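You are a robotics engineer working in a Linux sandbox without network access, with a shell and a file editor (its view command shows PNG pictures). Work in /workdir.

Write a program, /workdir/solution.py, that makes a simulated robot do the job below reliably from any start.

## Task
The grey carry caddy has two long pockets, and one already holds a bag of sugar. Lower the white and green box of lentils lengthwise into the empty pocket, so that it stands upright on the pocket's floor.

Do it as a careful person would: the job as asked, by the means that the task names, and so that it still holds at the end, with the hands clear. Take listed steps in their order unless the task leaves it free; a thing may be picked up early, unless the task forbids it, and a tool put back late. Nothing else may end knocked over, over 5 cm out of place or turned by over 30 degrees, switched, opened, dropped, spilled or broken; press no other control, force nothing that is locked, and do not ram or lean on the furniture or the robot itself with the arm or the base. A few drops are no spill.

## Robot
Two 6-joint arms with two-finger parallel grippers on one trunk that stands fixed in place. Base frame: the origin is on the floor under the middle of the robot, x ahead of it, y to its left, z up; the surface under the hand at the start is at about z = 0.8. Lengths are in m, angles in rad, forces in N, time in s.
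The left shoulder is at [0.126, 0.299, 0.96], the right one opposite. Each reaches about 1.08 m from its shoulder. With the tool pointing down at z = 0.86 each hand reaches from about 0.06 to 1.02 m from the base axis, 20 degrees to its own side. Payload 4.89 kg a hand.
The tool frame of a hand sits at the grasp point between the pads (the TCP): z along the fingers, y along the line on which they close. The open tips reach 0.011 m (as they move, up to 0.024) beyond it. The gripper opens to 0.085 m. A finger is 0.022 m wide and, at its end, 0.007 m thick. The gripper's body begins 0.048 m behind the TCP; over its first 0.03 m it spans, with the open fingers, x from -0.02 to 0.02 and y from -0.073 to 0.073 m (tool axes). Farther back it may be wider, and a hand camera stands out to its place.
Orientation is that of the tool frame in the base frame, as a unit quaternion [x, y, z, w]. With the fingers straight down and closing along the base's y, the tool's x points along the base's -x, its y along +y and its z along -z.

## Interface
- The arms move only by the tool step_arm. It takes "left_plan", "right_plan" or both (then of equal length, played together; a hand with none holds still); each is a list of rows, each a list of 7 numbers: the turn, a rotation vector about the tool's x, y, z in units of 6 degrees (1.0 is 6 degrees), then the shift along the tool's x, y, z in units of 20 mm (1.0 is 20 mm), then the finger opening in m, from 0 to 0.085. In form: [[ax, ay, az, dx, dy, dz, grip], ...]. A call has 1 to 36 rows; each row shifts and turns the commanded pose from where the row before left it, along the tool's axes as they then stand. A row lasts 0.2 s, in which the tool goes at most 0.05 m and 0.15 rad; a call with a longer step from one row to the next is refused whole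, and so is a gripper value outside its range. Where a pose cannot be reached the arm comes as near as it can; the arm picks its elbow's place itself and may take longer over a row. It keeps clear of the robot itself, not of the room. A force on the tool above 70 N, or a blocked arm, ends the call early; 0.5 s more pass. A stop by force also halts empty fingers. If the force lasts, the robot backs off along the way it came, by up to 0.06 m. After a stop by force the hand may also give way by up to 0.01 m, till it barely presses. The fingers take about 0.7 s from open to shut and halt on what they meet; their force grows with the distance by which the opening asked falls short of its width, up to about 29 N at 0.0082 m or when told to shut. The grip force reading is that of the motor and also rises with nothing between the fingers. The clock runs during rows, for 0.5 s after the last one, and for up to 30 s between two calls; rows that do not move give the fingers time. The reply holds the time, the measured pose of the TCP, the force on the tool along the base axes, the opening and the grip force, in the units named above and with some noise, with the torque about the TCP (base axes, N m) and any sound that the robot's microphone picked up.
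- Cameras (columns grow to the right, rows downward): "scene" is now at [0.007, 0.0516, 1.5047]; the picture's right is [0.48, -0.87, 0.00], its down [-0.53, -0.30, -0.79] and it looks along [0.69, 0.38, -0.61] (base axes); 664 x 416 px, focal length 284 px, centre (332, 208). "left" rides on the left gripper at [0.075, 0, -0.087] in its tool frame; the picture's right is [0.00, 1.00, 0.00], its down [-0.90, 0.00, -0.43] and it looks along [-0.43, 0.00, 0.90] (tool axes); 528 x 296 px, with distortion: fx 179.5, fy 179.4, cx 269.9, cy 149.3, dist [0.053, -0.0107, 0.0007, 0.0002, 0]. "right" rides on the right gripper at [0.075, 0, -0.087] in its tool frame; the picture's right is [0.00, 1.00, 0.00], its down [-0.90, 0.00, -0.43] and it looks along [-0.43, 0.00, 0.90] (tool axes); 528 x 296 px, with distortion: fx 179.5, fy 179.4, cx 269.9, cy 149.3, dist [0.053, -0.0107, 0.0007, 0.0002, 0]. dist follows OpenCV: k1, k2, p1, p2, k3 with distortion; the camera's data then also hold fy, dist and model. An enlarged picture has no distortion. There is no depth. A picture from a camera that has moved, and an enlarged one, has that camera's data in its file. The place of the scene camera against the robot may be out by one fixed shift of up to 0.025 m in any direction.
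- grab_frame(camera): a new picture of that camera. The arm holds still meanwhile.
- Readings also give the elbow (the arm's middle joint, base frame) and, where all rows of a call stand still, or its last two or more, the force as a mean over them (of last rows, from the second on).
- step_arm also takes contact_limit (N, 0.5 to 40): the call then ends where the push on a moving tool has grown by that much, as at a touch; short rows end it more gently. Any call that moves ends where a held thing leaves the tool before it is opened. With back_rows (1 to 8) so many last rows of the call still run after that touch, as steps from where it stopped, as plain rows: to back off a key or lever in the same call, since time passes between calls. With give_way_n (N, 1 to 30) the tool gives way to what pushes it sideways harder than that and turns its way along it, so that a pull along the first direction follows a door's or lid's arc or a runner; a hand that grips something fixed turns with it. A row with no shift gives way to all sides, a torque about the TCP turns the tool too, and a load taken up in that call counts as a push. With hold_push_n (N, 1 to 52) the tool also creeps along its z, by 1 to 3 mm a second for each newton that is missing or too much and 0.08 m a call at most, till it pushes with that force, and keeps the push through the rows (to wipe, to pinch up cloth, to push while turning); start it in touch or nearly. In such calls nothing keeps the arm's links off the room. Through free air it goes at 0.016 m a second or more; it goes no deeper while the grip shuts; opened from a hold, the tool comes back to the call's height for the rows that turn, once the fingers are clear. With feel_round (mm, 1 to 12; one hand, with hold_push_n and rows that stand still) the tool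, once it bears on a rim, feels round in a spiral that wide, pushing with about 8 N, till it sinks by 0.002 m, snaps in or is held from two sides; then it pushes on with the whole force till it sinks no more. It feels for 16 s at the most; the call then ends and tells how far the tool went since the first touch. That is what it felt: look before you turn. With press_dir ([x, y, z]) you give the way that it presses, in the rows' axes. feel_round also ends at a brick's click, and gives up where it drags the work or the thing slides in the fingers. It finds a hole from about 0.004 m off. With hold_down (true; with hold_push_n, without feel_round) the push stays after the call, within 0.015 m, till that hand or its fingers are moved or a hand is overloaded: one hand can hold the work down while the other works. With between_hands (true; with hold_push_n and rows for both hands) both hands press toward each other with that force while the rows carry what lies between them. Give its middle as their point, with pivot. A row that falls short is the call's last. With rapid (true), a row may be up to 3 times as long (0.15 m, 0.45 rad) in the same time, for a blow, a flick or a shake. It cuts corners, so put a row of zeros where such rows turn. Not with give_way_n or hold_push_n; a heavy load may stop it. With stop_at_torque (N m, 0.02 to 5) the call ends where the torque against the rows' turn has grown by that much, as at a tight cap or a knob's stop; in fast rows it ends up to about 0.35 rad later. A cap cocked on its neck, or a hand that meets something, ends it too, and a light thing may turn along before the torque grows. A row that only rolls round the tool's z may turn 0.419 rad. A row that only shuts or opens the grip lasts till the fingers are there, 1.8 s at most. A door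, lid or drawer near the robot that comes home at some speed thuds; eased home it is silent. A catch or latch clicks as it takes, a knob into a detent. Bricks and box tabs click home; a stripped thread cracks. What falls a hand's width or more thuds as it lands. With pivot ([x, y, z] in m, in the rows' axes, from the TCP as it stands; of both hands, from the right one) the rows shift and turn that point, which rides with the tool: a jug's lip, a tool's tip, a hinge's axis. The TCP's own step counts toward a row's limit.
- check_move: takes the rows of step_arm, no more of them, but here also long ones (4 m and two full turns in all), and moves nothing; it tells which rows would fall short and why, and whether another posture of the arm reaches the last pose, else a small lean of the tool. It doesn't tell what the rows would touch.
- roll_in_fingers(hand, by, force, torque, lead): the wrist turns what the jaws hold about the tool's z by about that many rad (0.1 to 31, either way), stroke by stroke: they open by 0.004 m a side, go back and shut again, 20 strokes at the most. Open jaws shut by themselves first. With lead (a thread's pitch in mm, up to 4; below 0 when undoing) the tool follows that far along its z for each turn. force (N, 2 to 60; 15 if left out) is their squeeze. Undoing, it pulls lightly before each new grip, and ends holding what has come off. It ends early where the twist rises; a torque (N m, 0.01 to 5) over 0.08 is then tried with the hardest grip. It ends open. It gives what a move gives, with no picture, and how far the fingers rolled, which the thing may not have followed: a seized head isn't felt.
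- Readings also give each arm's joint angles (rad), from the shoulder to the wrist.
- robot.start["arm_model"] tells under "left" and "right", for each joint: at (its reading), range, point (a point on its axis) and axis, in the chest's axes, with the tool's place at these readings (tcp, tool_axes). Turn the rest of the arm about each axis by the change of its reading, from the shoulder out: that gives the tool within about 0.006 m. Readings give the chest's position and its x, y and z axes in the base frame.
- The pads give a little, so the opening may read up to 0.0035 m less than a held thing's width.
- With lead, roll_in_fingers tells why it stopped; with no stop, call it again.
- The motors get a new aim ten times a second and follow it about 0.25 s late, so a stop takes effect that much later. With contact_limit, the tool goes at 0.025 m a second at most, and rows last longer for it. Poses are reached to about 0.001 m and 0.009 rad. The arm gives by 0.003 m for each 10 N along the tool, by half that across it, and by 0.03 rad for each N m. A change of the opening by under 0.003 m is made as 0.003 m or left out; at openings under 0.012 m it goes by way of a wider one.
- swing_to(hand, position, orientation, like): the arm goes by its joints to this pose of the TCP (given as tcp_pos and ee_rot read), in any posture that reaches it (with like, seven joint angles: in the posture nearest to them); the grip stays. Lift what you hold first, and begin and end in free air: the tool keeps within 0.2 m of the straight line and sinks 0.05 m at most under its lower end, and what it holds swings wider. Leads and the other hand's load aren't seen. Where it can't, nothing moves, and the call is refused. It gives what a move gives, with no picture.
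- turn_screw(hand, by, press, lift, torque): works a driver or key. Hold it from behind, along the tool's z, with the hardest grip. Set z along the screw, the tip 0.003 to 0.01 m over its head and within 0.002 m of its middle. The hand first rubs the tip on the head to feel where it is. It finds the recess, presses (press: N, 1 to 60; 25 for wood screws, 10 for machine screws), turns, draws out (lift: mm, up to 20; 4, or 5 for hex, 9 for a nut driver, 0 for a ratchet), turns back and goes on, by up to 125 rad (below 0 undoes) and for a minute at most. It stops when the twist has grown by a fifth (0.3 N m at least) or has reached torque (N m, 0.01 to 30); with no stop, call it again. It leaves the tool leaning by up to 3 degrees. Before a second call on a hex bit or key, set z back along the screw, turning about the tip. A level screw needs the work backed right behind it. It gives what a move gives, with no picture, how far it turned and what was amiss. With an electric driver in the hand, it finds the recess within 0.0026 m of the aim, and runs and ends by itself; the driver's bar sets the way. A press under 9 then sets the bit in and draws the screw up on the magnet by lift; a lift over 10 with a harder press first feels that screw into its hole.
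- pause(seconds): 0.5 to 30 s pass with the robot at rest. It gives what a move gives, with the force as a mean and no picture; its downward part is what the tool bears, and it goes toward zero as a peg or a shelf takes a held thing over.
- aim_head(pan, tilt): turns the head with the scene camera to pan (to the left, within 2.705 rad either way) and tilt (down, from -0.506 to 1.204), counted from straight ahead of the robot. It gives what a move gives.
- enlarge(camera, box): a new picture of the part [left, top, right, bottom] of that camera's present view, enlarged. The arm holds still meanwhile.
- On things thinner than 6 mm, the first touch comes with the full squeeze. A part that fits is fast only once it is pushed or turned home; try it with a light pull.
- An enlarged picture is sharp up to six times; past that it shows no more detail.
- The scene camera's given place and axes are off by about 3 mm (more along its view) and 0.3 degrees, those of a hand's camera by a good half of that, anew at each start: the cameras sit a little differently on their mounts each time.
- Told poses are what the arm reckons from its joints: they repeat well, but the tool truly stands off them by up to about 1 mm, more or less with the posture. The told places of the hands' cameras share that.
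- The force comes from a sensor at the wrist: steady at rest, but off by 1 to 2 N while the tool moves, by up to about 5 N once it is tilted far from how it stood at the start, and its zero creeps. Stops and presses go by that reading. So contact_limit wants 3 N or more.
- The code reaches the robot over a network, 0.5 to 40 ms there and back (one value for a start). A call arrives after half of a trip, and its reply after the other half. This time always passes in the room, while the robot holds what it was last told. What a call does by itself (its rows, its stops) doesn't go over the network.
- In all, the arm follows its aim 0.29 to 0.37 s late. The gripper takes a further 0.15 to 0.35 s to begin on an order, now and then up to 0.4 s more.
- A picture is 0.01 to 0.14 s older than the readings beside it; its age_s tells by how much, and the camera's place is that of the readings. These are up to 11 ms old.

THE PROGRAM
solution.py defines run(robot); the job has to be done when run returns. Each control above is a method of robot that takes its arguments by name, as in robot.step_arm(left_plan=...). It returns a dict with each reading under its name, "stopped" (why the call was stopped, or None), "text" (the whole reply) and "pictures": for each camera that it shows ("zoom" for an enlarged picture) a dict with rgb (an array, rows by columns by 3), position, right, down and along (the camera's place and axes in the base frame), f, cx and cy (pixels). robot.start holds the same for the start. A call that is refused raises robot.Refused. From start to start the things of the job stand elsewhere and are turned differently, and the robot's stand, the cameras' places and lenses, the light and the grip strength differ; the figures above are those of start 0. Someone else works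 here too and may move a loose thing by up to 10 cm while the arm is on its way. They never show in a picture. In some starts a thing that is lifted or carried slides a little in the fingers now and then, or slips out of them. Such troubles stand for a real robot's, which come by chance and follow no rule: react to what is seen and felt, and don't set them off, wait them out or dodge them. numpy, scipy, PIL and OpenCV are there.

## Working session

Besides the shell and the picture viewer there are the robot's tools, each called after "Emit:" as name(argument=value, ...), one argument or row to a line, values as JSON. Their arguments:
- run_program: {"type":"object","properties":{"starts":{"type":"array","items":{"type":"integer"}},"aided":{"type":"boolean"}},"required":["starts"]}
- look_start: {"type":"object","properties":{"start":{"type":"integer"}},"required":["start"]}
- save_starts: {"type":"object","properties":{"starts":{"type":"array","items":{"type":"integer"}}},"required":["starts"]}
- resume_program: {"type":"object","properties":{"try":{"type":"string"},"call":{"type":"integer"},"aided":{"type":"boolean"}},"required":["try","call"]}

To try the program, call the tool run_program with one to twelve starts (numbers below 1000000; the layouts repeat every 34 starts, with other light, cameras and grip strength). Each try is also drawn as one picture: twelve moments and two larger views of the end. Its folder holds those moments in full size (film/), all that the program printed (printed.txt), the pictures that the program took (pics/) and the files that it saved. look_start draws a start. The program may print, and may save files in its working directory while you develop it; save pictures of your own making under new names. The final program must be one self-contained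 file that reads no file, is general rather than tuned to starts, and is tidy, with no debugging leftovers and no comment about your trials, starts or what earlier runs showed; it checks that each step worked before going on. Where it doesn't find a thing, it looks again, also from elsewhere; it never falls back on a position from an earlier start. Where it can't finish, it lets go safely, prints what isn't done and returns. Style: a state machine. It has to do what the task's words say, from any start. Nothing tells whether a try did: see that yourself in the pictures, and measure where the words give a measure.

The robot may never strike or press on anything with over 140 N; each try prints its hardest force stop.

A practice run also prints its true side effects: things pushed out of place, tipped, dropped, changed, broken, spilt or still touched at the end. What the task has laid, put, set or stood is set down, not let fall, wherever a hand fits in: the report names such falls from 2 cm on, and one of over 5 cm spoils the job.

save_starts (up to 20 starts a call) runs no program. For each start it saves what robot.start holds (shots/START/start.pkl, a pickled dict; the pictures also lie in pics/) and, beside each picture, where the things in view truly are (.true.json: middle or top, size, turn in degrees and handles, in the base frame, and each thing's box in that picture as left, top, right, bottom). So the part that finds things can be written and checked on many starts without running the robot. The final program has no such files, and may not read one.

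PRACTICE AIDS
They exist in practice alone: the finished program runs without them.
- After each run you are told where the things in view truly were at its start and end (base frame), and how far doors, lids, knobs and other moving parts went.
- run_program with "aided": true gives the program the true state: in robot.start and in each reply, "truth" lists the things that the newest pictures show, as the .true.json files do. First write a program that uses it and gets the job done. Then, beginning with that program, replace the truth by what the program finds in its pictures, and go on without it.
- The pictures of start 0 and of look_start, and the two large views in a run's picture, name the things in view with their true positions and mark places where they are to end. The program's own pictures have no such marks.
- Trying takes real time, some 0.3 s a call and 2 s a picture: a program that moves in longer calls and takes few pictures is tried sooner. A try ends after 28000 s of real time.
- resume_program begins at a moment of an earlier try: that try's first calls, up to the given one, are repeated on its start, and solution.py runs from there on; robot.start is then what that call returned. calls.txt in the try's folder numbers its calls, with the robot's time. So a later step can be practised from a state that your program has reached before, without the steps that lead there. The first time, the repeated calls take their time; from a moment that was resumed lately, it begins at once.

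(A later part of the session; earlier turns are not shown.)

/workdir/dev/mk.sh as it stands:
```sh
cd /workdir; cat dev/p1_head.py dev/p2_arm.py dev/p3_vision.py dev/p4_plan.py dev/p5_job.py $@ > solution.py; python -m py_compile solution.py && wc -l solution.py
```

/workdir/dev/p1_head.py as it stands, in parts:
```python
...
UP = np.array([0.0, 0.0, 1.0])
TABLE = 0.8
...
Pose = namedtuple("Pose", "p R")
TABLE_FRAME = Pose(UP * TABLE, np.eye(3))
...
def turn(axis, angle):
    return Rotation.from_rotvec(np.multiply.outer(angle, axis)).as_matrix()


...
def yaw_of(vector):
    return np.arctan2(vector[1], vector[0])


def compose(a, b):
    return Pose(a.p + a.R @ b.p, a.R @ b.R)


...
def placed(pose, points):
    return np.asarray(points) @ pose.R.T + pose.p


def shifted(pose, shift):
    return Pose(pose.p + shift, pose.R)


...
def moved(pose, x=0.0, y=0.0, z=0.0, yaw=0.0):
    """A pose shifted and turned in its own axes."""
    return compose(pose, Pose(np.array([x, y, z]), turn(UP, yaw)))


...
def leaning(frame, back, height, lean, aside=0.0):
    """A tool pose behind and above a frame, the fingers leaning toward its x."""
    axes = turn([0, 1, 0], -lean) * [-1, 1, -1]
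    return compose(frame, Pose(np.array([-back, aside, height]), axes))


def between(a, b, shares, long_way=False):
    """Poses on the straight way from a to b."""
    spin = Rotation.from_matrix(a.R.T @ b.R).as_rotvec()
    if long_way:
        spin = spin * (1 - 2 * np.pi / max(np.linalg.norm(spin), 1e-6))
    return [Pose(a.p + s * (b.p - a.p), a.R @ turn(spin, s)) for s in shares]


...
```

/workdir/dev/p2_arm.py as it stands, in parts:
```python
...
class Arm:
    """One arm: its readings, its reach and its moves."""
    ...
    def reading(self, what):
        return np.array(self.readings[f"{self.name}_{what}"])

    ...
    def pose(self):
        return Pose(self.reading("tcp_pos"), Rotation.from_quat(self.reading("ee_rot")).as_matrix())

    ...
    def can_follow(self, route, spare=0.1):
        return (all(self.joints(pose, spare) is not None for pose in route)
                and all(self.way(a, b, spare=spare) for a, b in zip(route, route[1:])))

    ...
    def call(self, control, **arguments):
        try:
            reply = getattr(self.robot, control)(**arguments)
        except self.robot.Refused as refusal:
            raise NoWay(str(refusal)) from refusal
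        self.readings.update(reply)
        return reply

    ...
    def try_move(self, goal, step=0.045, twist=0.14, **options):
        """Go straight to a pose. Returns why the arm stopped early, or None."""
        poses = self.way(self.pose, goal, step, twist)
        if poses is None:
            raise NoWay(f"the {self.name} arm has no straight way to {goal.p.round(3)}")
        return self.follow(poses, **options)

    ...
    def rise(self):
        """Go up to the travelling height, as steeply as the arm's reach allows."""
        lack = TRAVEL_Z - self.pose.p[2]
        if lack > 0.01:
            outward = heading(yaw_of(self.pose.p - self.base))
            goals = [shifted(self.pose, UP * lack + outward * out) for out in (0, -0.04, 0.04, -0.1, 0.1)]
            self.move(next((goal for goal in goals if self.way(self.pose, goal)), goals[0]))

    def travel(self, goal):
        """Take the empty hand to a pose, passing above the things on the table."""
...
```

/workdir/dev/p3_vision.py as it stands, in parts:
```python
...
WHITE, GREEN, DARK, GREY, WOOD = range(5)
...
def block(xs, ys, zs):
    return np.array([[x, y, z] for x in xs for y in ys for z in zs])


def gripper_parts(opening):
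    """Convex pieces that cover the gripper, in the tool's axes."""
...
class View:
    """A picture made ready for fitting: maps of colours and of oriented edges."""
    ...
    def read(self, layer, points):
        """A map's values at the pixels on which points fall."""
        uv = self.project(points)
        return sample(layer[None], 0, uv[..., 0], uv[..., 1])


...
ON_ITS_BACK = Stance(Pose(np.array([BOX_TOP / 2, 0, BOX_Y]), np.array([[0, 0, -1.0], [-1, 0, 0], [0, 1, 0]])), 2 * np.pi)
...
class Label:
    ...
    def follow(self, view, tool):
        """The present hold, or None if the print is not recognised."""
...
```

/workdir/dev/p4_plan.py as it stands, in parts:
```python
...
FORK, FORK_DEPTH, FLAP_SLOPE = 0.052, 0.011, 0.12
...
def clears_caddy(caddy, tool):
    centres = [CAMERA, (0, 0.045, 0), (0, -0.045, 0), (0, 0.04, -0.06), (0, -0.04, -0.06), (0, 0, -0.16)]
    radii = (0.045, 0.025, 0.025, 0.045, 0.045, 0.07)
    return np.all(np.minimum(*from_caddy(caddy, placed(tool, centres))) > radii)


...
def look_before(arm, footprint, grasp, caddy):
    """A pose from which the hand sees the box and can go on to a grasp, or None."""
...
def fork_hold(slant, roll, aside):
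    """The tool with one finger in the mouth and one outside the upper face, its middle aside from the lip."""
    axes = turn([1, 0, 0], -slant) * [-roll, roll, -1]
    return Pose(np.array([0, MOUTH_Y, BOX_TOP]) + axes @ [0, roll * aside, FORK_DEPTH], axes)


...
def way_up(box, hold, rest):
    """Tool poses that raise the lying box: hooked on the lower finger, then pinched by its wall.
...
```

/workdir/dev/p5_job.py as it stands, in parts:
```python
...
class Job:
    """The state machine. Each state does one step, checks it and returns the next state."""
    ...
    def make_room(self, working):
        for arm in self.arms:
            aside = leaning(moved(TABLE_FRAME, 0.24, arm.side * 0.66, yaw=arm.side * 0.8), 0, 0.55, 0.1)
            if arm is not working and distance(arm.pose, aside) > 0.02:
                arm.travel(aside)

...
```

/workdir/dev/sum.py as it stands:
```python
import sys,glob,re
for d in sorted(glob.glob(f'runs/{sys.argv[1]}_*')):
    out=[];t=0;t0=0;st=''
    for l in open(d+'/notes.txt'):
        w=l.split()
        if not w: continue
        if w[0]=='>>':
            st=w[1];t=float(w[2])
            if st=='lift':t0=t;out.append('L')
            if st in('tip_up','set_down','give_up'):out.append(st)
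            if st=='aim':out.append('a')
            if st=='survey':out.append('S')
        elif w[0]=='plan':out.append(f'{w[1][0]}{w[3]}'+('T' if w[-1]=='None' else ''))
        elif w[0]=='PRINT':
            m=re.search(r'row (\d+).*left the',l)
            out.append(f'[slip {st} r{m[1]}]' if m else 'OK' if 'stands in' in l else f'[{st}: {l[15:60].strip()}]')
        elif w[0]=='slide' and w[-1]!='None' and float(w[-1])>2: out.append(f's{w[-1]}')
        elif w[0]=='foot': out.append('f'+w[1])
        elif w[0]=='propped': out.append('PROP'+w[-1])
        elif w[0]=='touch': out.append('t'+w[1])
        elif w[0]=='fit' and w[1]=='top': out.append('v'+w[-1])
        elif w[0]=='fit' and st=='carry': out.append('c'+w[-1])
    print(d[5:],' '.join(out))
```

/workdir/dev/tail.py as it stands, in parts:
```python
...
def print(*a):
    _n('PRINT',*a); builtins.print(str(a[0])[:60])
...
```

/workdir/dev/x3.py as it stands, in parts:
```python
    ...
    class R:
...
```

Emit:
run_program(
  starts=[1,3,4,6,8,12,0,20],
  aided=true,
)

```text
start 1: the program ran to its end; ended at 112 s after 58 calls; force stops 0; side effects: lentil box tipped; picture: runs/019_start1/film.png
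truly, at the start (base frame, m): lentils box middle [0.578, -0.189, 0.885], turned 36.0 degrees; cereal bowl middle [0.644, -0.459, 0.834], turned -135.0 degrees; tumbler middle [0.506, -0.527, 0.846], turned -135.0 degrees; trivet middle [0.831, -0.279, 0.809], turned -135.0 degrees; kitchen timer dial middle [0.594, -0.622, 0.848], turned to 0.0 degrees (shut 0.0, open 355.0); lid middle [0.764, -0.622, 0.859], turned -45.0 degrees; kitchen timer middle [0.594, -0.622, 0.817], turned -135.0 degrees; bag of sugar middle [0.871, 0.19, 0.873], turned -135.0 degrees; food box middle [0.764, -0.622, 0.83], turned -45.0 degrees; sponge middle [0.863, -0.127, 0.816]; cutlery drawer middle [0.715, -0.149, 0.685], slid to 0.0 (shut 0.0, open 0.33); carry caddy middle [0.912, 0.149, 0.905], turned -135.0 degrees; pasta bowl middle [0.976, -0.467, 0.822], turned -135.0 degrees
truly, at the end (base frame, m): lentils box middle [0.534, -0.198, 0.824], turned 111.0 degrees; caddy top [0.954, 0.107, 0.804], turned -135.0 degrees
truly, parts that move: kitchen timer dial turns from 0 (shut) to 355 (open) degrees: 0 at the start, 0 to 0 on the way, 0 at the end; cutlery drawer slides from 0 (shut) to 330 (open) mm: 0 at the start, 0 to 0 on the way, 0 at the end
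Setback: no arm can take the box to the pocket.
Setback: no arm can take the box to the pocket.
Setback: no arm can take the box to the pocket.
Setback: no arm can take the box to the pocket.
Setback: no arm can take the box to the pocket.
Setback: no arm can take the box to the pocket.
Setback: no arm can take the box to the pocket.
Setback: no arm can take the box to the pocket.
Not done: the box of lentils is not standing in the caddy's

start 3: the program ran to its end; ended at 107 s after 57 calls; force stops 0; side effects: lentil box tipped; picture: runs/019_start3/film.png
truly, at the start (base frame, m): lentils box middle [0.485, -0.247, 0.885], turned -138.0 degrees; cereal bowl middle [0.644, -0.459, 0.834], turned -135.0 degrees; tumbler middle [0.506, -0.527, 0.846], turned -135.0 degrees; bag of sugar middle [0.871, 0.19, 0.873], turned -135.0 degrees; kitchen timer dial middle [0.594, -0.622, 0.848], turned to 0.0 degrees (shut 0.0, open 355.0); trivet middle [0.831, -0.279, 0.809], turned -135.0 degrees; carry caddy middle [0.912, 0.149, 0.905], turned -135.0 degrees; kitchen timer middle [0.594, -0.622, 0.817], turned -135.0 degrees; lid middle [0.764, -0.622, 0.859], turned -45.0 degrees
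truly, at the end (base frame, m): lentils box middle [0.629, -0.079, 0.824], turned 156.0 degrees; caddy top [0.954, 0.107, 0.804], turned -135.0 degrees
truly, parts that move: kitchen timer dial turns from 0 (shut) to 355 (open) degrees: 0 at the start, 0 to 0 on the way, 0 at the end; cutlery drawer slides from 0 (shut) to 330 (open) mm: 0 at the start, 0 to 0 on the way, 0 at the end
Setback: no arm can take the box to the pocket.
Setback: no arm can take the box to the pocket.
Setback: no arm can take the box to the pocket.
Setback: no arm can take the box to the pocket.
Setback: no arm can take the box to the pocket.
Setback: no arm can take the box to the pocket.
Setback: no arm can take the box to the pocket.
Setback: no arm can take the box to the pocket.
Not done: the box of lentils is not standing in the caddy's

start 4: the program ran to its end; ended at 229 s after 117 calls; force stops 0; side effects: none; picture: runs/019_start4/film.png
truly, at the start (base frame, m): lentils box middle [0.561, -0.17, 0.885], turned -164.0 degrees; cereal bowl middle [0.643, -0.46, 0.834], turned -135.0 degrees; bag of sugar middle [0.871, 0.19, 0.873], turned -135.0 degrees; tumbler middle [0.506, -0.527, 0.846], turned -135.0 degrees; carry caddy middle [0.912, 0.148, 0.905], turned -135.0 degrees; trivet middle [0.831, -0.279, 0.809], turned -135.0 degrees; kitchen timer dial middle [0.594, -0.622, 0.848], turned to 0.0 degrees (shut 0.0, open 355.0); lid middle [0.764, -0.622, 0.859], turned -45.0 degrees; kitchen timer middle [0.594, -0.622, 0.817], turned -135.0 degrees; food box middle [0.764, -0.622, 0.83], turned -45.0 degrees; pasta bowl middle [0.976, -0.467, 0.822], turned -135.0 degrees; sponge middle [0.863, -0.127, 0.816]
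truly, at the end (base frame, m): lentils box middle [0.9, 0.032, 0.889], turned -135.0 degrees; sponge middle [0.863, -0.127, 0.816]
truly, parts that move: kitchen timer dial turns from 0 (shut) to 355 (open) degrees: 0 at the start, 0 to 0 on the way, 0 at the end; cutlery drawer slides from 0 (shut) to 330 (open) mm: 0 at the start, 0 to 0 on the way, 0 at the end; small plate knob turns from 0 (shut) to -250 (open) degrees: -0 at the start, -0 to -0 on the way, -0 at the end
Setback: stopped in row 5 (right hand): the held thing left 
Setback: stopped in row 4 (right hand): the held thing left 
Setback: the hand met something on its way to the box.
The box of lentils stands in the pocket.

start 6: the program ran to its end; ended at 181 s after 92 calls; force stops 0; side effects: lentil box tipped; picture: runs/019_start6/film.png
truly, at the start (base frame, m): lentils box middle [0.587, -0.068, 0.885], turned -115.0 degrees; cereal bowl middle [0.679, -0.424, 0.834], turned -135.0 degrees; trivet middle [0.866, -0.244, 0.809], turned -135.0 degrees; sponge middle [0.898, -0.092, 0.816]; tumbler middle [0.541, -0.491, 0.846], turned -135.0 degrees; cutlery drawer middle [0.75, -0.113, 0.685], slid to 0.0 (shut 0.0, open 0.33); bag of sugar middle [0.906, 0.225, 0.873], turned -135.0 degrees; kitchen timer dial middle [0.629, -0.587, 0.848], turned to 0.0 degrees (shut 0.0, open 355.0); lid middle [0.799, -0.587, 0.859], turned -45.0 degrees; kitchen timer middle [0.629, -0.587, 0.817], turned -135.0 degrees; carry caddy middle [0.947, 0.184, 0.905], turned -135.0 degrees; food box middle [0.799, -0.587, 0.83], turned -45.0 degrees
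truly, at the end (base frame, m): lentils box middle [0.812, -0.095, 0.843], turned -96.0 degrees; caddy top [0.989, 0.143, 0.804], turned -135.0 degrees
truly, parts that move: cutlery drawer slides from 0 (shut) to 330 (open) mm: 0 at the start, 0 to 0 on the way, 0 at the end; kitchen timer dial turns from 0 (shut) to 355 (open) degrees: 0 at the start, 0 to 0 on the way, 0 at the end; small plate knob turns from 0 (shut) to -250 (open) degrees: -0 at the start, -0 to -0 on the way, -0 at the end
Setback: stopped in row 6 (right hand): the held thing left 
Setback: stopped in row 5 (right hand): the held thing left 
Setback: no arm can take the box to the pocket.
Setback: no arm can take the box to the pocket.
Setback: no arm can take the box to the pocket.
Setback: no arm can take the box to the pocket.
Setback: no arm can take the box to the pocket.
Setback: no arm can take the box to the pocket.
Setback: no arm can take the box to the pocket.
Setback: no arm can take the box to the pocket.
Not done: the box of lentils is not standing in the caddy's

start 8: the program ran to its end; ended at 43 s after 22 calls; force stops 0; side effects: lentil box tipped; picture: runs/019_start8/film.png
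truly, at the start (base frame, m): lentils box middle [0.455, -0.081, 0.885], turned -42.0 degrees; bag of sugar middle [0.835, 0.225, 0.873], turned -135.0 degrees; carry caddy middle [0.877, 0.184, 0.905], turned -135.0 degrees; cereal bowl middle [0.608, -0.424, 0.834], turned -135.0 degrees; trivet middle [0.795, -0.244, 0.809], turned -135.0 degrees; tumbler middle [0.47, -0.491, 0.846], turned -135.0 degrees; sponge middle [0.827, -0.092, 0.816]; cutlery drawer middle [0.679, -0.114, 0.685], slid to 0.0 (shut 0.0, open 0.33)
truly, at the end (base frame, m): lentils box middle [0.538, -0.178, 0.824], turned 34.0 degrees; cereal bowl middle [0.608, -0.424, 0.834], turned -135.0 degrees; tumbler middle [0.47, -0.491, 0.846], turned -135.0 degrees; trivet middle [0.795, -0.244, 0.809], turned -135.0 degrees; cutlery drawer middle [0.679, -0.114, 0.685], slid to 0.0 (shut 0.0, open 0.33); kitchen timer dial middle [0.559, -0.587, 0.848], turned to 0.0 degrees (shut 0.0, open 355.0); kitchen timer middle [0.559, -0.587, 0.817], turned -135.0 degrees; sponge middle [0.827, -0.092, 0.816]
truly, parts that move: cutlery drawer slides from 0 (shut) to 330 (open) mm: 0 at the start, 0 to 0 on the way, 0 at the end; kitchen timer dial turns from 0 (shut) to 355 (open) degrees: 0 at the start, 0 to 0 on the way, 0 at the end
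etback: the left arm has no straight way to [ 0.455 -0.221 
Setback: the left arm has no straight way to [ 0.455 -0.221 
Setback: the left arm has no straight way to [ 0.455 -0.221 
Setback: the left arm has no straight way to [ 0.455 -0.221 
Setback: the left arm has no straight way to [ 0.455 -0.221 
Setback: the left arm has no straight way to [ 0.455 -0.221 
Setback: the left arm has no straight way to [ 0.455 -0.221 
Setback: the left arm has no straight way to [ 0.455 -0.221 
Setback: the left arm has no straight way to [ 0.455 -0.221 
Setback: the left arm has no straight way to [ 0.455 -0.221 
Setback: the left arm has no straight way to [ 0.455 -0.221 
Setback: the left arm has no straight way to [ 0.455 -0.221 
Setback: the left arm has no straight way to [ 0.455 -0.221 
Setback: the left arm has no straight way to [ 0.455 -0.221 
Setback: the left arm has no straight way to [ 0.455 -0.221 
Setback: the left arm has no straight way to [ 0.455 -0.221 
Setback: the left arm has no straight way to [ 0.455 -0.221 
Setback: the left arm has no straight way to [ 0.455 -0.221 
Setback: the left arm has no straight way to [ 0.455 -0.221 
Setback: the left arm has no straight way to [ 0.455 -0.221 
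Setback: the left arm has no straight way to [ 0.455 -0.221 
Setback: the left arm has no straight way to [ 0.455 -0.221 
Setback: the left arm has no straight way to [ 0.455 -0.221 
Setback: the left arm has no straight way to [ 0.455 -0.221 
Setback: the left arm has no straight way to [ 0.455 -0.221 
Setback: the left arm has no straight way to [ 0.455 -0.221 
Setback: the left arm has no straight way to [ 0.455 -0.221 
Setback: the left arm has no straight way to [ 0.455 -0.221 
Setback: the left arm has no straight way to [ 0.455 -0.221 
Setback: the left arm has no straight way to [ 0.455 -0.221 
Setback: the left arm has no straight way to [ 0.455 -0.221 
Setback: the left arm has no straight way to [ 0.455 -0.221 
Setback: the left arm has no straight way to [ 0.455 -0.221 
Setback: the left arm has no straight way to [ 0.455 -0.221 
Setback: the left arm has no straight way to [ 0.455 -0.221 
Setback: the left arm has no straight way to [ 0.455 -0.221 
Setback: the left arm has no straight way to [ 0.455 -0.221 
Setback: the left arm has no straight way to [ 0.455 -0.221 
Setback: the left arm has no straight way to [ 0.455 -0.221 
Not done: the box of lentils is not standing in the caddy's 
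Could not clear up: the left arm has no straight way to [ 0.

start 12: the program ran to its end; ended at 108 s after 58 calls; force stops 0; side effects: lentil box tipped; picture: runs/019_start12/film.png
truly, at the start (base frame, m): lentils box middle [0.711, 0.048, 0.885], turned -1.0 degrees; bag of sugar middle [0.871, 0.261, 0.873], turned -135.0 degrees; carry caddy middle [0.912, 0.219, 0.905], turned -135.0 degrees; cereal bowl middle [0.644, -0.389, 0.834], turned -135.0 degrees; trivet middle [0.831, -0.208, 0.809], turned -135.0 degrees; sponge middle [0.863, -0.056, 0.816]; cutlery drawer middle [0.715, -0.078, 0.685], slid to 0.0 (shut 0.0, open 0.33); tumbler middle [0.506, -0.456, 0.846], turned -135.0 degrees
truly, at the end (base frame, m): lentils box middle [0.79, -0.09, 0.847], turned 36.0 degrees; caddy top [0.953, 0.178, 0.804], turned -135.0 degrees
truly, parts that move: cutlery drawer slides from 0 (shut) to 330 (open) mm: 0 at the start, 0 to 0 on the way, 0 at the end; small plate knob turns from 0 (shut) to -250 (open) degrees: -0 at the start, -0 to -0 on the way, -0 at the end
Setback: no arm can take the box to the pocket.
Setback: no arm can take the box to the pocket.
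Setback: no arm can take the box to the pocket.
Setback: no arm can take the box to the pocket.
Setback: no arm can take the box to the pocket.
Setback: no arm can take the box to the pocket.
Setback: no arm can take the box to the pocket.
Setback: no arm can take the box to the pocket.
Not done: the box of lentils is not standing in the caddy's

start 0: the program ran to its end; ended at 152 s after 77 calls; force stops 0; side effects: none; picture: runs/019_start0/film.png
truly, at the start (base frame, m): lentils box middle [0.404, 0.346, 0.885], turned 99.0 degrees; bag of sugar middle [0.432, 0.7, 0.873], turned -90.0 degrees; carry caddy middle [0.49, 0.7, 0.905], turned -90.0 degrees; sponge middle [0.65, 0.47, 0.816]; cutlery drawer middle [0.561, 0.35, 0.685], slid to 0.0 (shut 0.0, open 0.33); trivet middle [0.735, 0.34, 0.809], turned -90.0 degrees; steel pan lid middle [0.76, 0.668, 0.817], turned -90.0 degrees; tumbler middle [0.68, -0.065, 0.846], turned -90.0 degrees
truly, at the end (base frame, m): lentils box middle [0.563, 0.613, 0.889], turned 88.0 degrees; sponge middle [0.65, 0.47, 0.816]
truly, parts that move: cutlery drawer slides from 0 (shut) to 330 (open) mm: 0 at the start, 0 to 0 on the way, 0 at the end; kitchen timer dial turns from 0 (shut) to 355 (open) degrees: 0 at the start, 0 to 0 on the way, 0 at the end; small plate knob turns from 0 (shut) to -250 (open) degrees: -0 at the start, -0 to -0 on the way, -0 at the end
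The box of lentils stands in the pocket.

start 20: the program ran to its end; ended at 637 s after 332 calls; force stops 0; side effects: lentil box tipped; picture: runs/019_start20/film.png
truly, at the start (base frame, m): lentils box middle [0.593, -0.189, 0.885], turned 14.0 degrees; cereal bowl middle [0.679, -0.424, 0.834], turned -135.0 degrees; tumbler middle [0.541, -0.491, 0.846], turned -135.0 degrees; trivet middle [0.866, -0.244, 0.809], turned -135.0 degrees; bag of sugar middle [0.906, 0.225, 0.873], turned -135.0 degrees; kitchen timer dial middle [0.629, -0.587, 0.848], turned to 0.0 degrees (shut 0.0, open 355.0); kitchen timer middle [0.629, -0.587, 0.817], turned -135.0 degrees; sponge middle [0.898, -0.092, 0.816]; cutlery drawer middle [0.75, -0.113, 0.685], slid to 0.0 (shut 0.0, open 0.33); lid middle [0.799, -0.587, 0.859], turned -45.0 degrees; carry caddy middle [0.947, 0.184, 0.905], turned -135.0 degrees; food box middle [0.799, -0.587, 0.83], turned -45.0 degrees
truly, at the end (base frame, m): lentils box middle [0.578, -0.273, 0.824], turned -7.0 degrees; tumbler middle [0.549, -0.505, 0.846], turned -136.0 degrees; cereal bowl middle [0.679, -0.424, 0.834], turned -135.0 degrees; kitchen timer dial middle [0.629, -0.587, 0.848], turned to 0.0 degrees (shut 0.0, open 355.0); kitchen timer middle [0.629, -0.587, 0.817], turned -135.0 degrees; lid middle [0.799, -0.587, 0.859], turned -45.0 degrees; food box middle [0.799, -0.587, 0.83], turned -45.0 degrees
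truly, parts that move: kitchen timer dial turns from 0 (shut) to 355 (open) degrees: 0 at the start, 0 to 0 on the way, 0 at the end; cutlery drawer slides from 0 (shut) to 330 (open) mm: 0 at the start, 0 to 0 on the way, 0 at the end
Setback: stopped in row 4 (right hand): the held thing left 
Setback: stopped in row 5 (right hand): the held thing left 
Setback: the right hand fell short of [ 0.566 -0.41   0.913]
Setback: the right hand fell short of [ 0.567 -0.41   0.913]
Setback: the right hand fell short of [ 0.567 -0.41   0.913]
Setback: the right hand fell short of [ 0.567 -0.41   0.913]
Setback: the right hand fell short of [ 0.568 -0.41   0.913]
Setback: the right hand fell short of [ 0.567 -0.41   0.913]
Setback: the right hand fell short of [ 0.567 -0.41   0.913]
Setback: the right hand fell short of [ 0.567 -0.41   0.913]
Setback: the right hand fell short of [ 0.568 -0.41   0.913]
Setback: the right hand fell short of [ 0.567 -0.41   0.913]
Setback: the right hand fell short of [ 0.567 -0.41   0.913]
Setback: the right hand fell short of [ 0.568 -0.41   0.913]
Setback: the right hand fell short of [ 0.567 -0.41   0.913]
Setback: the right hand fell short of [ 0.567 -0.41   0.913]
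Setback: the right hand fell short of [ 0.567 -0.41   0.913]
Setback: the right hand fell short of [ 0.568 -0.41   0.913]
Setback: the right hand fell short of [ 0.567 -0.41   0.913]
Setback: the right hand fell short of [ 0.567 -0.41   0.913]
Setback: the right hand fell short of [ 0.568 -0.41   0.913]
Setback: the right hand fell short of [ 0.567 -0.41   0.913]
Setback: the right hand fell short of [ 0.567 -0.409  0.913]
Setback: the right hand fell short of [ 0.567 -0.41   0.913]
Setback: the right hand fell short of [ 0.567 -0.409  0.913]
Setback: the right hand fell short of [ 0.567 -0.41   0.913]
Setback: the right hand fell short of [ 0.567 -0.41   0.913]
Not done: the box of lentils is not standing in the caddy's
```

```bash
cd /workdir && python dev/sum.py 019 | cut -c1-420; grep SETUP runs/019*/notes.txt
```

```text
019_start0 S l50 a [grasp: ----] S l40T a a l40T a tip_up S l50 a L c0.39 t0.4 v0.46 OK
019_start1 S r50 a [grasp: ----] S [choose: no arm can take the box to the pocket.] S [choose: no arm can take the box to the pocket.] S [choose: no arm can take the box to the pocket.] S [choose: no arm can take the box to the pocket.] S [choose: no arm can take the box to the pocket.] S [choose: no arm can take the box to the pocket.] S [choose: no arm can take the box to the pocket.] S [choose: no arm can take the
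019_start12 S l50 a [grasp: ----] S [choose: no arm can take the box to the pocket.] S [choose: no arm can take the box to the pocket.] S [choose: no arm can take the box to the pocket.] S [choose: no arm can take the box to the pocket.] S [choose: no arm can take the box to the pocket.] S [choose: no arm can take the box to the pocket.] S [choose: no arm can take the box to the pocket.] S [choose: no arm can take th
019_start20 S r50 a [slip grasp r4] S r50 a [slip grasp r5] S r50 a [grasp: ----] S r40T a [approach: the right hand fell short of [ 0.566 -0.41] S r40T a [approach: the right hand fell short of [ 0.567 -0.41] S r40T a [approach: the right hand fell short of [ 0.567 -0.41] S r40T a [approach: the right hand fell short of [ 0.567 -0.41] S r40T a [approach: the right hand fell short of [ 0.568 -0.41] S r40T a [approach
019_start3 S r40 a [grasp: ----] S [choose: no arm can take the box to the pocket.] S [choose: no arm can take the box to the pocket.] S [choose: no arm can take the box to the pocket.] S [choose: no arm can take the box to the pocket.] S [choose: no arm can take the box to the pocket.] S [choose: no arm can take the box to the pocket.] S [choose: no arm can take the box to the pocket.] S [choose: no arm can take the
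019_start4 S r50 a [slip grasp r5] S r45 a [slip grasp r4] S r45 a [grasp: ----] S r40T a [approach: the hand met something on its way to the box.] S r40T a tip_up S r50 a L c0.36 t0.2 v0.36 OK
019_start6 S r50 a [slip grasp r6] S r50 a [slip grasp r5] S r50 a [grasp: ----] S [choose: no arm can take the box to the pocket.] S [choose: no arm can take the box to the pocket.] S [choose: no arm can take the box to the pocket.] S [choose: no arm can take the box to the pocket.] S [choose: no arm can take the box to the pocket.] S [choose: no arm can take the box to the pocket.] S [choose: no arm can take the bo
019_start8 S l50 a [grasp: the left arm has no straight way to [ 0.455 -] [clear_hands: the left arm has no straight way to [ 0.455 -] [clear_hands: the left arm has no straight way to [ 0.455 -] [clear_hands: the left arm has no straight way to [ 0.455 -] [clear_hands: the left arm has no straight way to [ 0.455 -] [clear_hands: the left arm has no straight way to [ 0.455 -] [clear_hands: the left arm has no straigh
runs/019_start0/notes.txt:SETUP back 0.35
runs/019_start1/notes.txt:SETUP back 0.34
runs/019_start12/notes.txt:SETUP back 0.62
runs/019_start20/notes.txt:SETUP back 0.96
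runs/019_start20/notes.txt:SETUP back 0.51
runs/019_start20/notes.txt:SETUP back 0.15
runs/019_start3/notes.txt:SETUP back 0.35
runs/019_start4/notes.txt:SETUP back 0.22
runs/019_start4/notes.txt:SETUP back 0.23
runs/019_start4/notes.txt:SETUP back 0.62
runs/019_start6/notes.txt:SETUP back 0.12
runs/019_start6/notes.txt:SETUP back 0.29
runs/019_start6/notes.txt:SETUP back 0.6
runs/019_start8/notes.txt:SETUP back 0.08
```

```bash
cd /workdir && cat > dev/t14.py <<'E'
import sys,pickle,glob,time,re
src=''.join(open(f'dev/{p}').read() for p in ('p1_head.py','p2_arm.py','p3_vision.py','p4_plan.py'))
exec(src)
st=pickle.load(open('shots/1/start.pkl','rb'))
arms=[Arm(None,n,st) for n in('left','right')]
print(arms[1].range.round(2).tolist(),arms[1].upper,arms[1].fore,arms[1].offset,arms[1].wrist,arms[1].hand,arms[1].base)
caddy=Pose(np.array([.912,.149,.8]),turn(UP,np.pi/4))
for xy in((.45,-.1),(.53,-.2),(.63,-.08),(.7,-.15),(.78,-.1),(.58,-.28)):
    out=[]
    for d in range(-180,180,20):
        fp=Pose(np.array([*xy,.8]),turn(UP,np.radians(d+180)))
        box, rest = compose(fp, ON_ITS_BACK.rest), moved(fp, yaw=-np.pi / 2)
        best=0
        for arm, roll, slant in product(arms, (-1, 1), np.radians([40, 45, 35, 30, 50])):
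            hold = fork_hold(slant, roll, FORK / 2 - 0.006)
            hooked, pinched = way_up(box, hold, rest)
            route = hooked[::11] + pinched[::11] + [moved(pinched[-1], z=-0.07)]
            ready=moved(hooked[0],z=-.1)
            k=0
            for c in(lambda:all(clears_caddy(caddy, pose) for pose in route+[ready]),lambda:arm.can_follow([hooked[0]]),lambda:arm.can_follow([ready,hooked[0]]),lambda:arm.can_follow(route),lambda:look_before(arm,fp,hooked[0],caddy)):
                if not c():break
                k+=1
            best=max(best,k)
        out.append('CGRWL.'[best])
    print(xy,' '.join(f'{o:>4}' for o in out))
print(' '*13,' '.join(f'{d:>4}' for d in range(-180,180,20)))
E
python dev/t14.py; for s in 1 3 6 12 20; do grep "fit box B" runs/019_start$s/notes.txt | tail -1; done; grep -A12 -e "-----" runs/019_start4/notes.txt | head -0; sed -n '/-----/,/tip_up/p' runs/019_start4/notes.txt | grep -v truth | cut -c1-110
```

```text
[[-2.97, 2.97], [-1.66, 1.95], [0.03, 2.86], [-1.15, 4.76], [-2.97, 2.97], [-3.05, 3.05]] 0.4250254802752823 0.3919697431647912 0.13396651999999998 0.09992095000000006 0.24200763000000003 [ 0.0601 -0.4202  0.96  ]
(0.45, -0.1)    R    R    G    R    .    .    .    .    .    .    .    .    .    .    .    .    .    R
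(0.53, -0.2)    .    R    R    .    .    .    .    .    .    .    .    .    .    .    .    .    .    .
(0.63, -0.08)    .    .    .    .    .    .    .    .    R    R    C    C    C    C    .    .    .    .
(0.7, -0.15)    .    .    .    .    .    .    .    .    R    G    C    C    C    C    .    .    .    .
(0.78, -0.1)    .    .    .    .    .    .    .    G    G    C    C    C    C    C    C    C    .    .
(0.58, -0.28)    R    R    .    .    .    .    .    .    .    .    .    .    .    .    .    .    .    .
              -180 -160 -140 -120 -100  -80  -60  -40  -20    0   20   40   60   80  100  120  140  160
   fit box B (0.5315,-0.2007,0.8000,22.5) 1.15
   fit box B (0.6348,-0.0782,0.8000,-114.3) 1.23
   fit box B (0.8185,-0.0804,0.8000,-176.7) 0.49
   fit box B (0.7962,-0.1050,0.8000,-240.0) 0.37
   fit box B (0.5819,-0.2705,0.8000,84.0) 0.57
PRINT FRESH.. -----
>> survey 101.7 None
   fit caddy U (0.9080,0.1514,0.8000,44.6) 0.75
   fit box U (0.6330,-0.2116,0.8000,75.0) 0.15
   fit box B (0.6519,-0.2418,0.8000,76.8) 1.03
   fit box S (0.6163,-0.2365,0.8000,77.8) 0.28
>> inspect 107.1 None
   fit caddy U (0.9124,0.1477,0.8000,44.8) 0.57
>> choose 118.0 None
   plan right lean 40 (0.6713,-0.1591,0.8225,-90.0) rest (0.6519,-0.2418,0.8000,-13.2) caddy None
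>> aim 118.0 right op 0.0851
   fit box B (0.6485,-0.2404,0.8000,75.9) 0.57
>> approach 121.0 right op 0.0851
   fit box B (0.6470,-0.2416,0.8000,75.9) 0.61
   stopped stopped in row 4 (right hand): the force on the tool changed by as much as was asked; the commanded
PRINT Setback: the hand met something on its way to the box.
>> clear_hands 129.5 right op 0.0524
>> survey 133.3 right op 0.0851
   fit box U (0.6334,-0.2107,0.8000,74.5) 0.16
   fit box B (0.6519,-0.2408,0.8000,76.8) 1.08
   fit box S (0.6173,-0.2336,0.8000,77.8) 0.27
>> choose 138.7 right op 0.0851
   plan right lean 40 (0.6713,-0.1581,0.8225,-90.0) rest (0.6519,-0.2408,0.8000,-13.2) caddy None
>> aim 138.7 right op 0.0851
   fit box B (0.6491,-0.2414,0.8000,76.4) 0.56
>> approach 147.7 right op 0.0851
   fit box B (0.6471,-0.2416,0.8000,75.9) 0.61
>> tip_up 157.3 right op 0.0524
```

```bash
cd /workdir && cat > dev/x4.py <<'E'

def run(robot):
    job=Job(robot);f=open('notes.txt','w')
    def tb():
        for t in a.readings['truth']:
            if t['name']=='lentils box': return t
    def rep(tag):
        t=tb();f.write(f"{tag} box {t['centre']} yaw {t['yaw']} tilt {t['tilt']} tcp {a.pose.p} toolyaw {np.degrees(yaw_of(a.pose.R[:,0])):.0f} F {a.reading('force')} T {a.reading('wrist_torque')}\n");f.flush()
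    for a in job.arms: a.travel(leaning(TABLE_FRAME,-.47,.55,.15,a.side*.33))
    a=job.arms[1];job.make_room(a);a.call('grab_frame',camera='right')
    t=tb();c=np.array([*t['centre'][:2],TABLE])
    fr=Pose(c,turn(UP,np.radians(t['yaw'])))
    for push in (8,20):
        a.travel(leaning(fr,0,.09,0));rep('above')
        a.try_move(leaning(fr,0,.04,0),step=.02,contact_limit=4);rep('touch')
        p=a.pose
        st=a.follow(between(p,Pose(p.p,turn(UP,.8)@p.R),np.linspace(0,1,12)),hold_push_n=push);rep(f'twist {push} {st}')
        p=a.pose
        st=a.follow(between(p,shifted(p,np.array([.05,0,0])),np.linspace(0,1,8)),hold_push_n=push);rep(f'drag {st}')
        a.rise();a.call('grab_frame',camera='right');t=tb();fr=Pose(np.array([*t['centre'][:2],TABLE]),turn(UP,np.radians(t['yaw'])))
E
sh dev/mk.sh dev/x4.py
```

```text
1132 solution.py
```

Emit:
run_program(
  starts=[23,57],
  aided=true,
)

```text
start 23: the program crashed; ended at 23 s after 12 calls; force stops 0; side effects: none; picture: runs/020_start23/film.png
truly, at the start (base frame, m): lentils box middle [0.444, -0.182, 0.824], turned -46.0 degrees; cereal bowl middle [0.608, -0.424, 0.834], turned -135.0 degrees; trivet middle [0.795, -0.244, 0.809], turned -135.0 degrees; tumbler middle [0.47, -0.491, 0.846], turned -135.0 degrees; bag of sugar middle [0.835, 0.225, 0.873], turned -135.0 degrees; kitchen timer dial middle [0.559, -0.587, 0.848], turned to 0.0 degrees (shut 0.0, open 355.0); sponge middle [0.827, -0.092, 0.816]; kitchen timer middle [0.559, -0.587, 0.817], turned -135.0 degrees; cutlery drawer middle [0.679, -0.114, 0.685], slid to 0.0 (shut 0.0, open 0.33); lid middle [0.728, -0.587, 0.859], turned -45.0 degrees; carry caddy middle [0.877, 0.184, 0.905], turned -135.0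 degrees; food box middle [0.728, -0.587, 0.83], turned -45.0 degrees
truly, at the end (base frame, m): lentils box middle [0.489, -0.182, 0.824], turned -46.0 degrees; cereal bowl middle [0.608, -0.424, 0.834], turned -135.0 degrees; cutlery drawer middle [0.679, -0.114, 0.685], slid to 0.0 (shut 0.0, open 0.33); tumbler middle [0.47, -0.491, 0.846], turned -135.0 degrees; trivet middle [0.795, -0.244, 0.809], turned -135.0 degrees; sponge middle [0.827, -0.092, 0.816]; kitchen timer dial middle [0.559, -0.587, 0.848], turned to 0.0 degrees (shut 0.0, open 355.0); kitchen timer middle [0.559, -0.587, 0.817], turned -135.0 degrees
truly, parts that move: kitchen timer dial turns from 0 (shut) to 355 (open) degrees: 0 at the start, 0 to 0 on the way, 0 at the end; cutlery drawer slides from 0 (shut) to 330 (open) mm: 0 at the start, 0 to 0 on the way, 0 at the end
Traceback (most recent call last):
  File "solution.py", line 1132, in run
    a.rise();a.call('grab_frame',camera='right');t=tb();fr=Pose(np.array([*t['centre'][:2],TABLE]),turn(UP,np.radians(t['yaw'])))
    ~~~~~~^^
  File "solution.py", line 242, in rise
    self.move(next((goal for goal in goals if self.way(self.pose, goal)), goals[0]))
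    ~~~~~~~~~^^^^^^^^^^^^^^^^^^^^^^^^^^^^^^^^^^^^^^^^^^^^^^^^^^^^^^^^^^^^^^^^^^^^^^^
  File "solution.py", line 231, in move
    raise Trouble(stopped)
<run_path>.Trouble: stopped in row 3 (right hand): the held thing left the tool; the commanded pose is now the measured one

start 57: the program ran to its end; ended at 42 s after 22 calls; force stops 0; side effects: none; picture: runs/020_start57/film.png
truly, at the start (base frame, m): lentils box middle [0.444, -0.182, 0.824], turned -46.0 degrees; cereal bowl middle [0.608, -0.424, 0.834], turned -135.0 degrees; tumbler middle [0.47, -0.491, 0.846], turned -135.0 degrees; bag of sugar middle [0.835, 0.225, 0.873], turned -135.0 degrees; kitchen timer dial middle [0.559, -0.587, 0.848], turned to 0.0 degrees (shut 0.0, open 355.0); lid middle [0.728, -0.587, 0.859], turned -45.0 degrees; kitchen timer middle [0.559, -0.587, 0.817], turned -135.0 degrees; carry caddy middle [0.877, 0.184, 0.905], turned -135.0 degrees; food box middle [0.728, -0.587, 0.83], turned -45.0 degrees; trivet middle [0.795, -0.244, 0.809], turned -135.0 degrees; pasta bowl middle [0.94, -0.431, 0.822], turned -135.0 degrees; serving spoon middle [0.841, -0.552, 0.811], turned -45.0 degrees
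truly, at the end (base frame, m): lentils box middle [0.483, -0.185, 0.824], turned -29.0 degrees; caddy top [0.918, 0.142, 0.804], turned -135.0 degrees; cereal bowl middle [0.608, -0.424, 0.834], turned -135.0 degrees; tumbler middle [0.47, -0.491, 0.846], turned -135.0 degrees; trivet middle [0.795, -0.244, 0.809], turned -135.0 degrees
truly, parts that move: kitchen timer dial turns from 0 (shut) to 355 (open) degrees: 0 at the start, 0 to 0 on the way, 0 at the end; cutlery drawer slides from 0 (shut) to 330 (open) mm: 0 at the start, 0 to 0 on the way, 0 at the end
```

```bash
cd /workdir && cat runs/020*/notes.txt; sh dev/mk.sh dev/tail.py
```

```text
above box [0.444, -0.182, 0.824] yaw -46.0 tilt 90 tcp [ 0.4436 -0.181   0.8901] toolyaw 134 F [-0.2 -0.2  0.5] T [ 0.02 -0.03 -0.01]
touch box [0.444, -0.182, 0.824] yaw -46.0 tilt 90 tcp [ 0.4444 -0.1813  0.859 ] toolyaw 134 F [0.7 0.6 0.5] T [-0.05  0.04  0.01]
twist 8 None box [0.444, -0.182, 0.824] yaw -46.0 tilt 90 tcp [ 0.4455 -0.1811  0.8579] toolyaw 179 F [ 1.4  0.5 10.1] T [ 0.09 -0.02 -0.21]
drag None box [0.489, -0.182, 0.824] yaw -46.0 tilt 90 tcp [ 0.4932 -0.1805  0.8577] toolyaw 180 F [-4.5  0.6  9.3] T [-0.08  0.03 -0.03]
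above box [0.394, -0.166, 0.824] yaw -46.0 tilt 90 tcp [ 0.4446 -0.1818  0.8902] toolyaw 134 F [ 0.6  0.3 -0.4] T [-0.05  0.08  0.01]
touch box [0.394, -0.166, 0.824] yaw -46.0 tilt 90 tcp [ 0.4444 -0.1818  0.8586] toolyaw 134 F [0.7 0.5 0.3] T [-0.04  0.08 -0.01]
twist 8 None box [0.39, -0.186, 0.824] yaw -30.0 tilt 90 tcp [ 0.4457 -0.1817  0.8563] toolyaw 179 F [4.2 1.6 6.9] T [ 0.12  0.27 -0.27]
drag None box [0.437, -0.187, 0.824] yaw -30.0 tilt 90 tcp [ 0.4924 -0.1814  0.8561] toolyaw 180 F [-5.2  0.6  8.2] T [-0.18  0.05  0.  ]
above box [0.437, -0.187, 0.824] yaw -30.0 tilt 90 tcp [ 0.4367 -0.1866  0.89  ] toolyaw 150 F [ 1.3  0.6 -0.8] T [-0.09  0.19  0.01]
touch box [0.437, -0.187, 0.824] yaw -30.0 tilt 90 tcp [ 0.4371 -0.1865  0.8586] toolyaw 150 F [ 0.5 -1.   1.2] T [0.09 0.09 0.  ]
twist 20 None box [0.437, -0.187, 0.824] yaw -30.0 tilt 90 tcp [ 0.4385 -0.1864  0.8546] toolyaw -165 F [ 1.7  0.3 18. ] T [-0.04  0.31 -0.41]
drag None box [0.483, -0.185, 0.824] yaw -29.0 tilt 90 tcp [ 0.4849 -0.1852  0.8544] toolyaw -164 F [-7.3 -0.7 18. ] T [-0.05  0.28 -0.02]
1164 solution.py
```

```bash
cd /workdir && cat > dev/t15.py <<'E'
import sys,pickle,glob,time,re
src=''.join(open(f'dev/{p}').read() for p in ('p1_head.py','p2_arm.py','p3_vision.py','p4_plan.py'))
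exec(src)
def V(l): 
    tcp=Pose(*l['tcp']);return View(l['pic'],[placed(tcp,p) for p in gripper_parts(l['opening'])])
rows=[]
for r in sys.argv[1:]:
    L=[l for l in pickle.load(open(f'runs/{r}/log.pkl','rb')) if l['tag']=='survey'][-2:]
    vs=[V(l) for l in L]
    g=block(np.arange(1.1,.2,-.005),np.arange(.6,-.7,-.005),[TABLE]).reshape(180,260,3)
    ims=[]
    for l,v in list(zip(L,vs))[1:]:
        pic=l['pic'];im=cv2.undistort(pic['rgb'],np.array([[v.f,0,v.cx],[0,v.f,v.cy],[0,0,1]]),np.array(pic['dist'])).astype(np.float32)
        ims.append(np.dstack([v.read(np.ascontiguousarray(im[...,k]),g) for k in(2,1,0)]).astype(np.uint8))
    w=np.array([v.read(v.colours[WOOD],g) for v in vs])
    for m in (w.max(0),):
        ims.append(np.dstack([((m+1)*127).astype(np.uint8)]*3))
    rows.append(np.hstack(ims))
cv2.imwrite('pics/a.png',np.vstack([np.hstack(rows[i:i+3]) for i in range(0,len(rows),3)]))
E
python dev/t15.py 019_start20 019_start3 019_start6 019_start12 019_start1 016_start136 016_start137 016_start138 016_start139 016_start140 016_start142 016_start145
```

```text
Traceback (most recent call last):
  File "/workdir/dev/t15.py", line 10, in <module>
    g=block(np.arange(1.1,.2,-.005),np.arange(.6,-.7,-.005),[TABLE]).reshape(180,260,3)
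ValueError: cannot reshape array of size 141180 into shape (180,260,3)
```

View /workdir/pics/a.png

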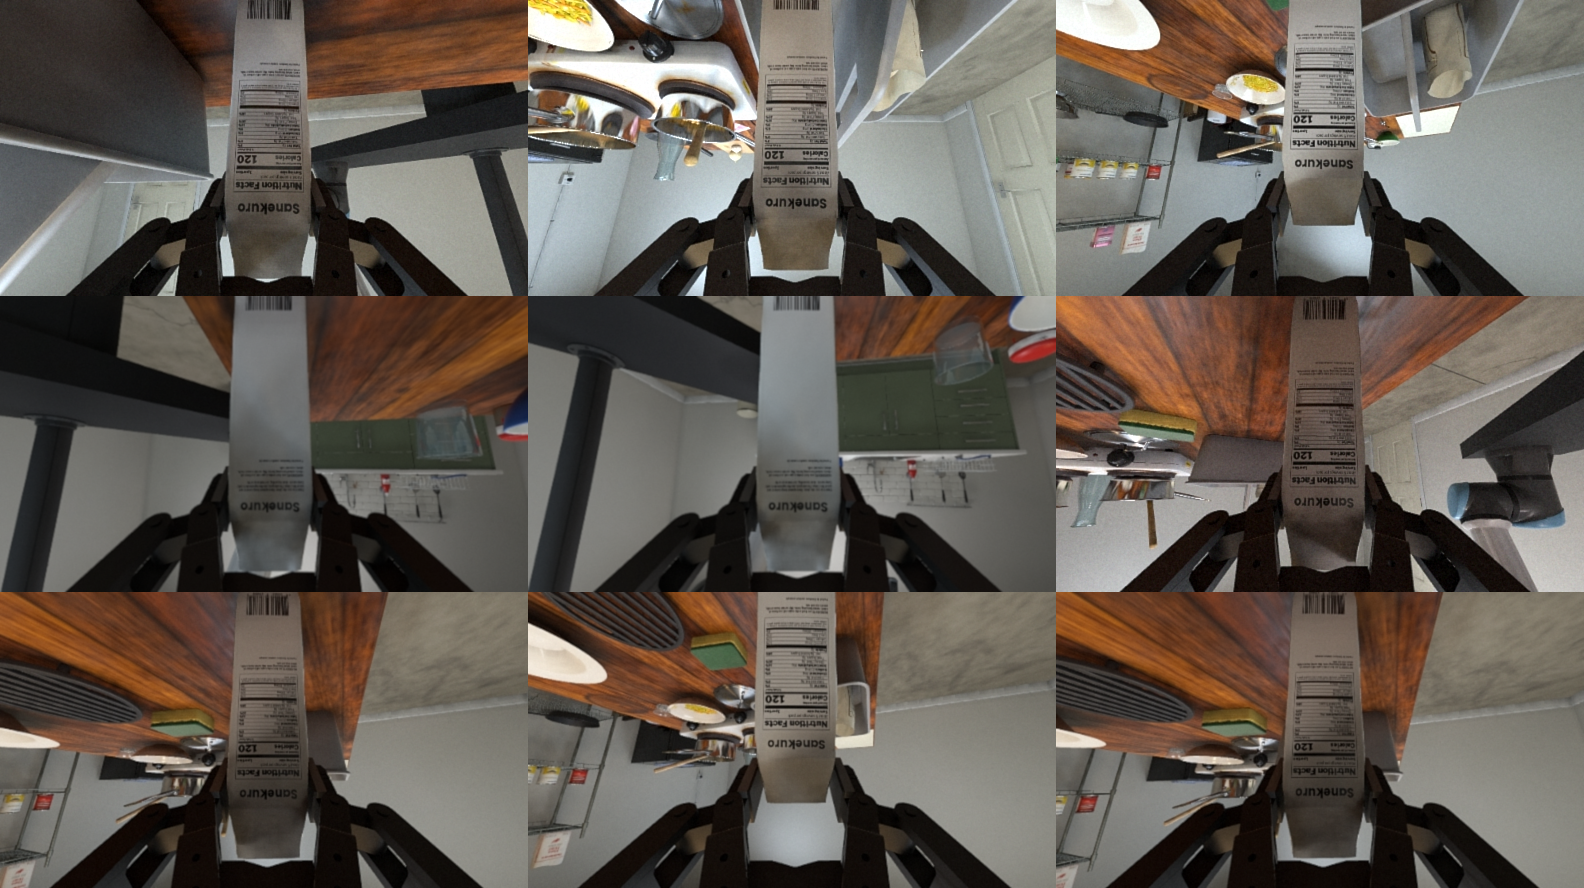

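```bash
cd /workdir && sed -i 's/reshape(180,260,3)/reshape(-1,260,3)/' dev/t15.py && python dev/t15.py 019_start20 019_start3 019_start6 019_start12 019_start1 016_start136 016_start137 016_start138 016_start139 016_start140 016_start142 016_start145
```

```text
(no output)
```

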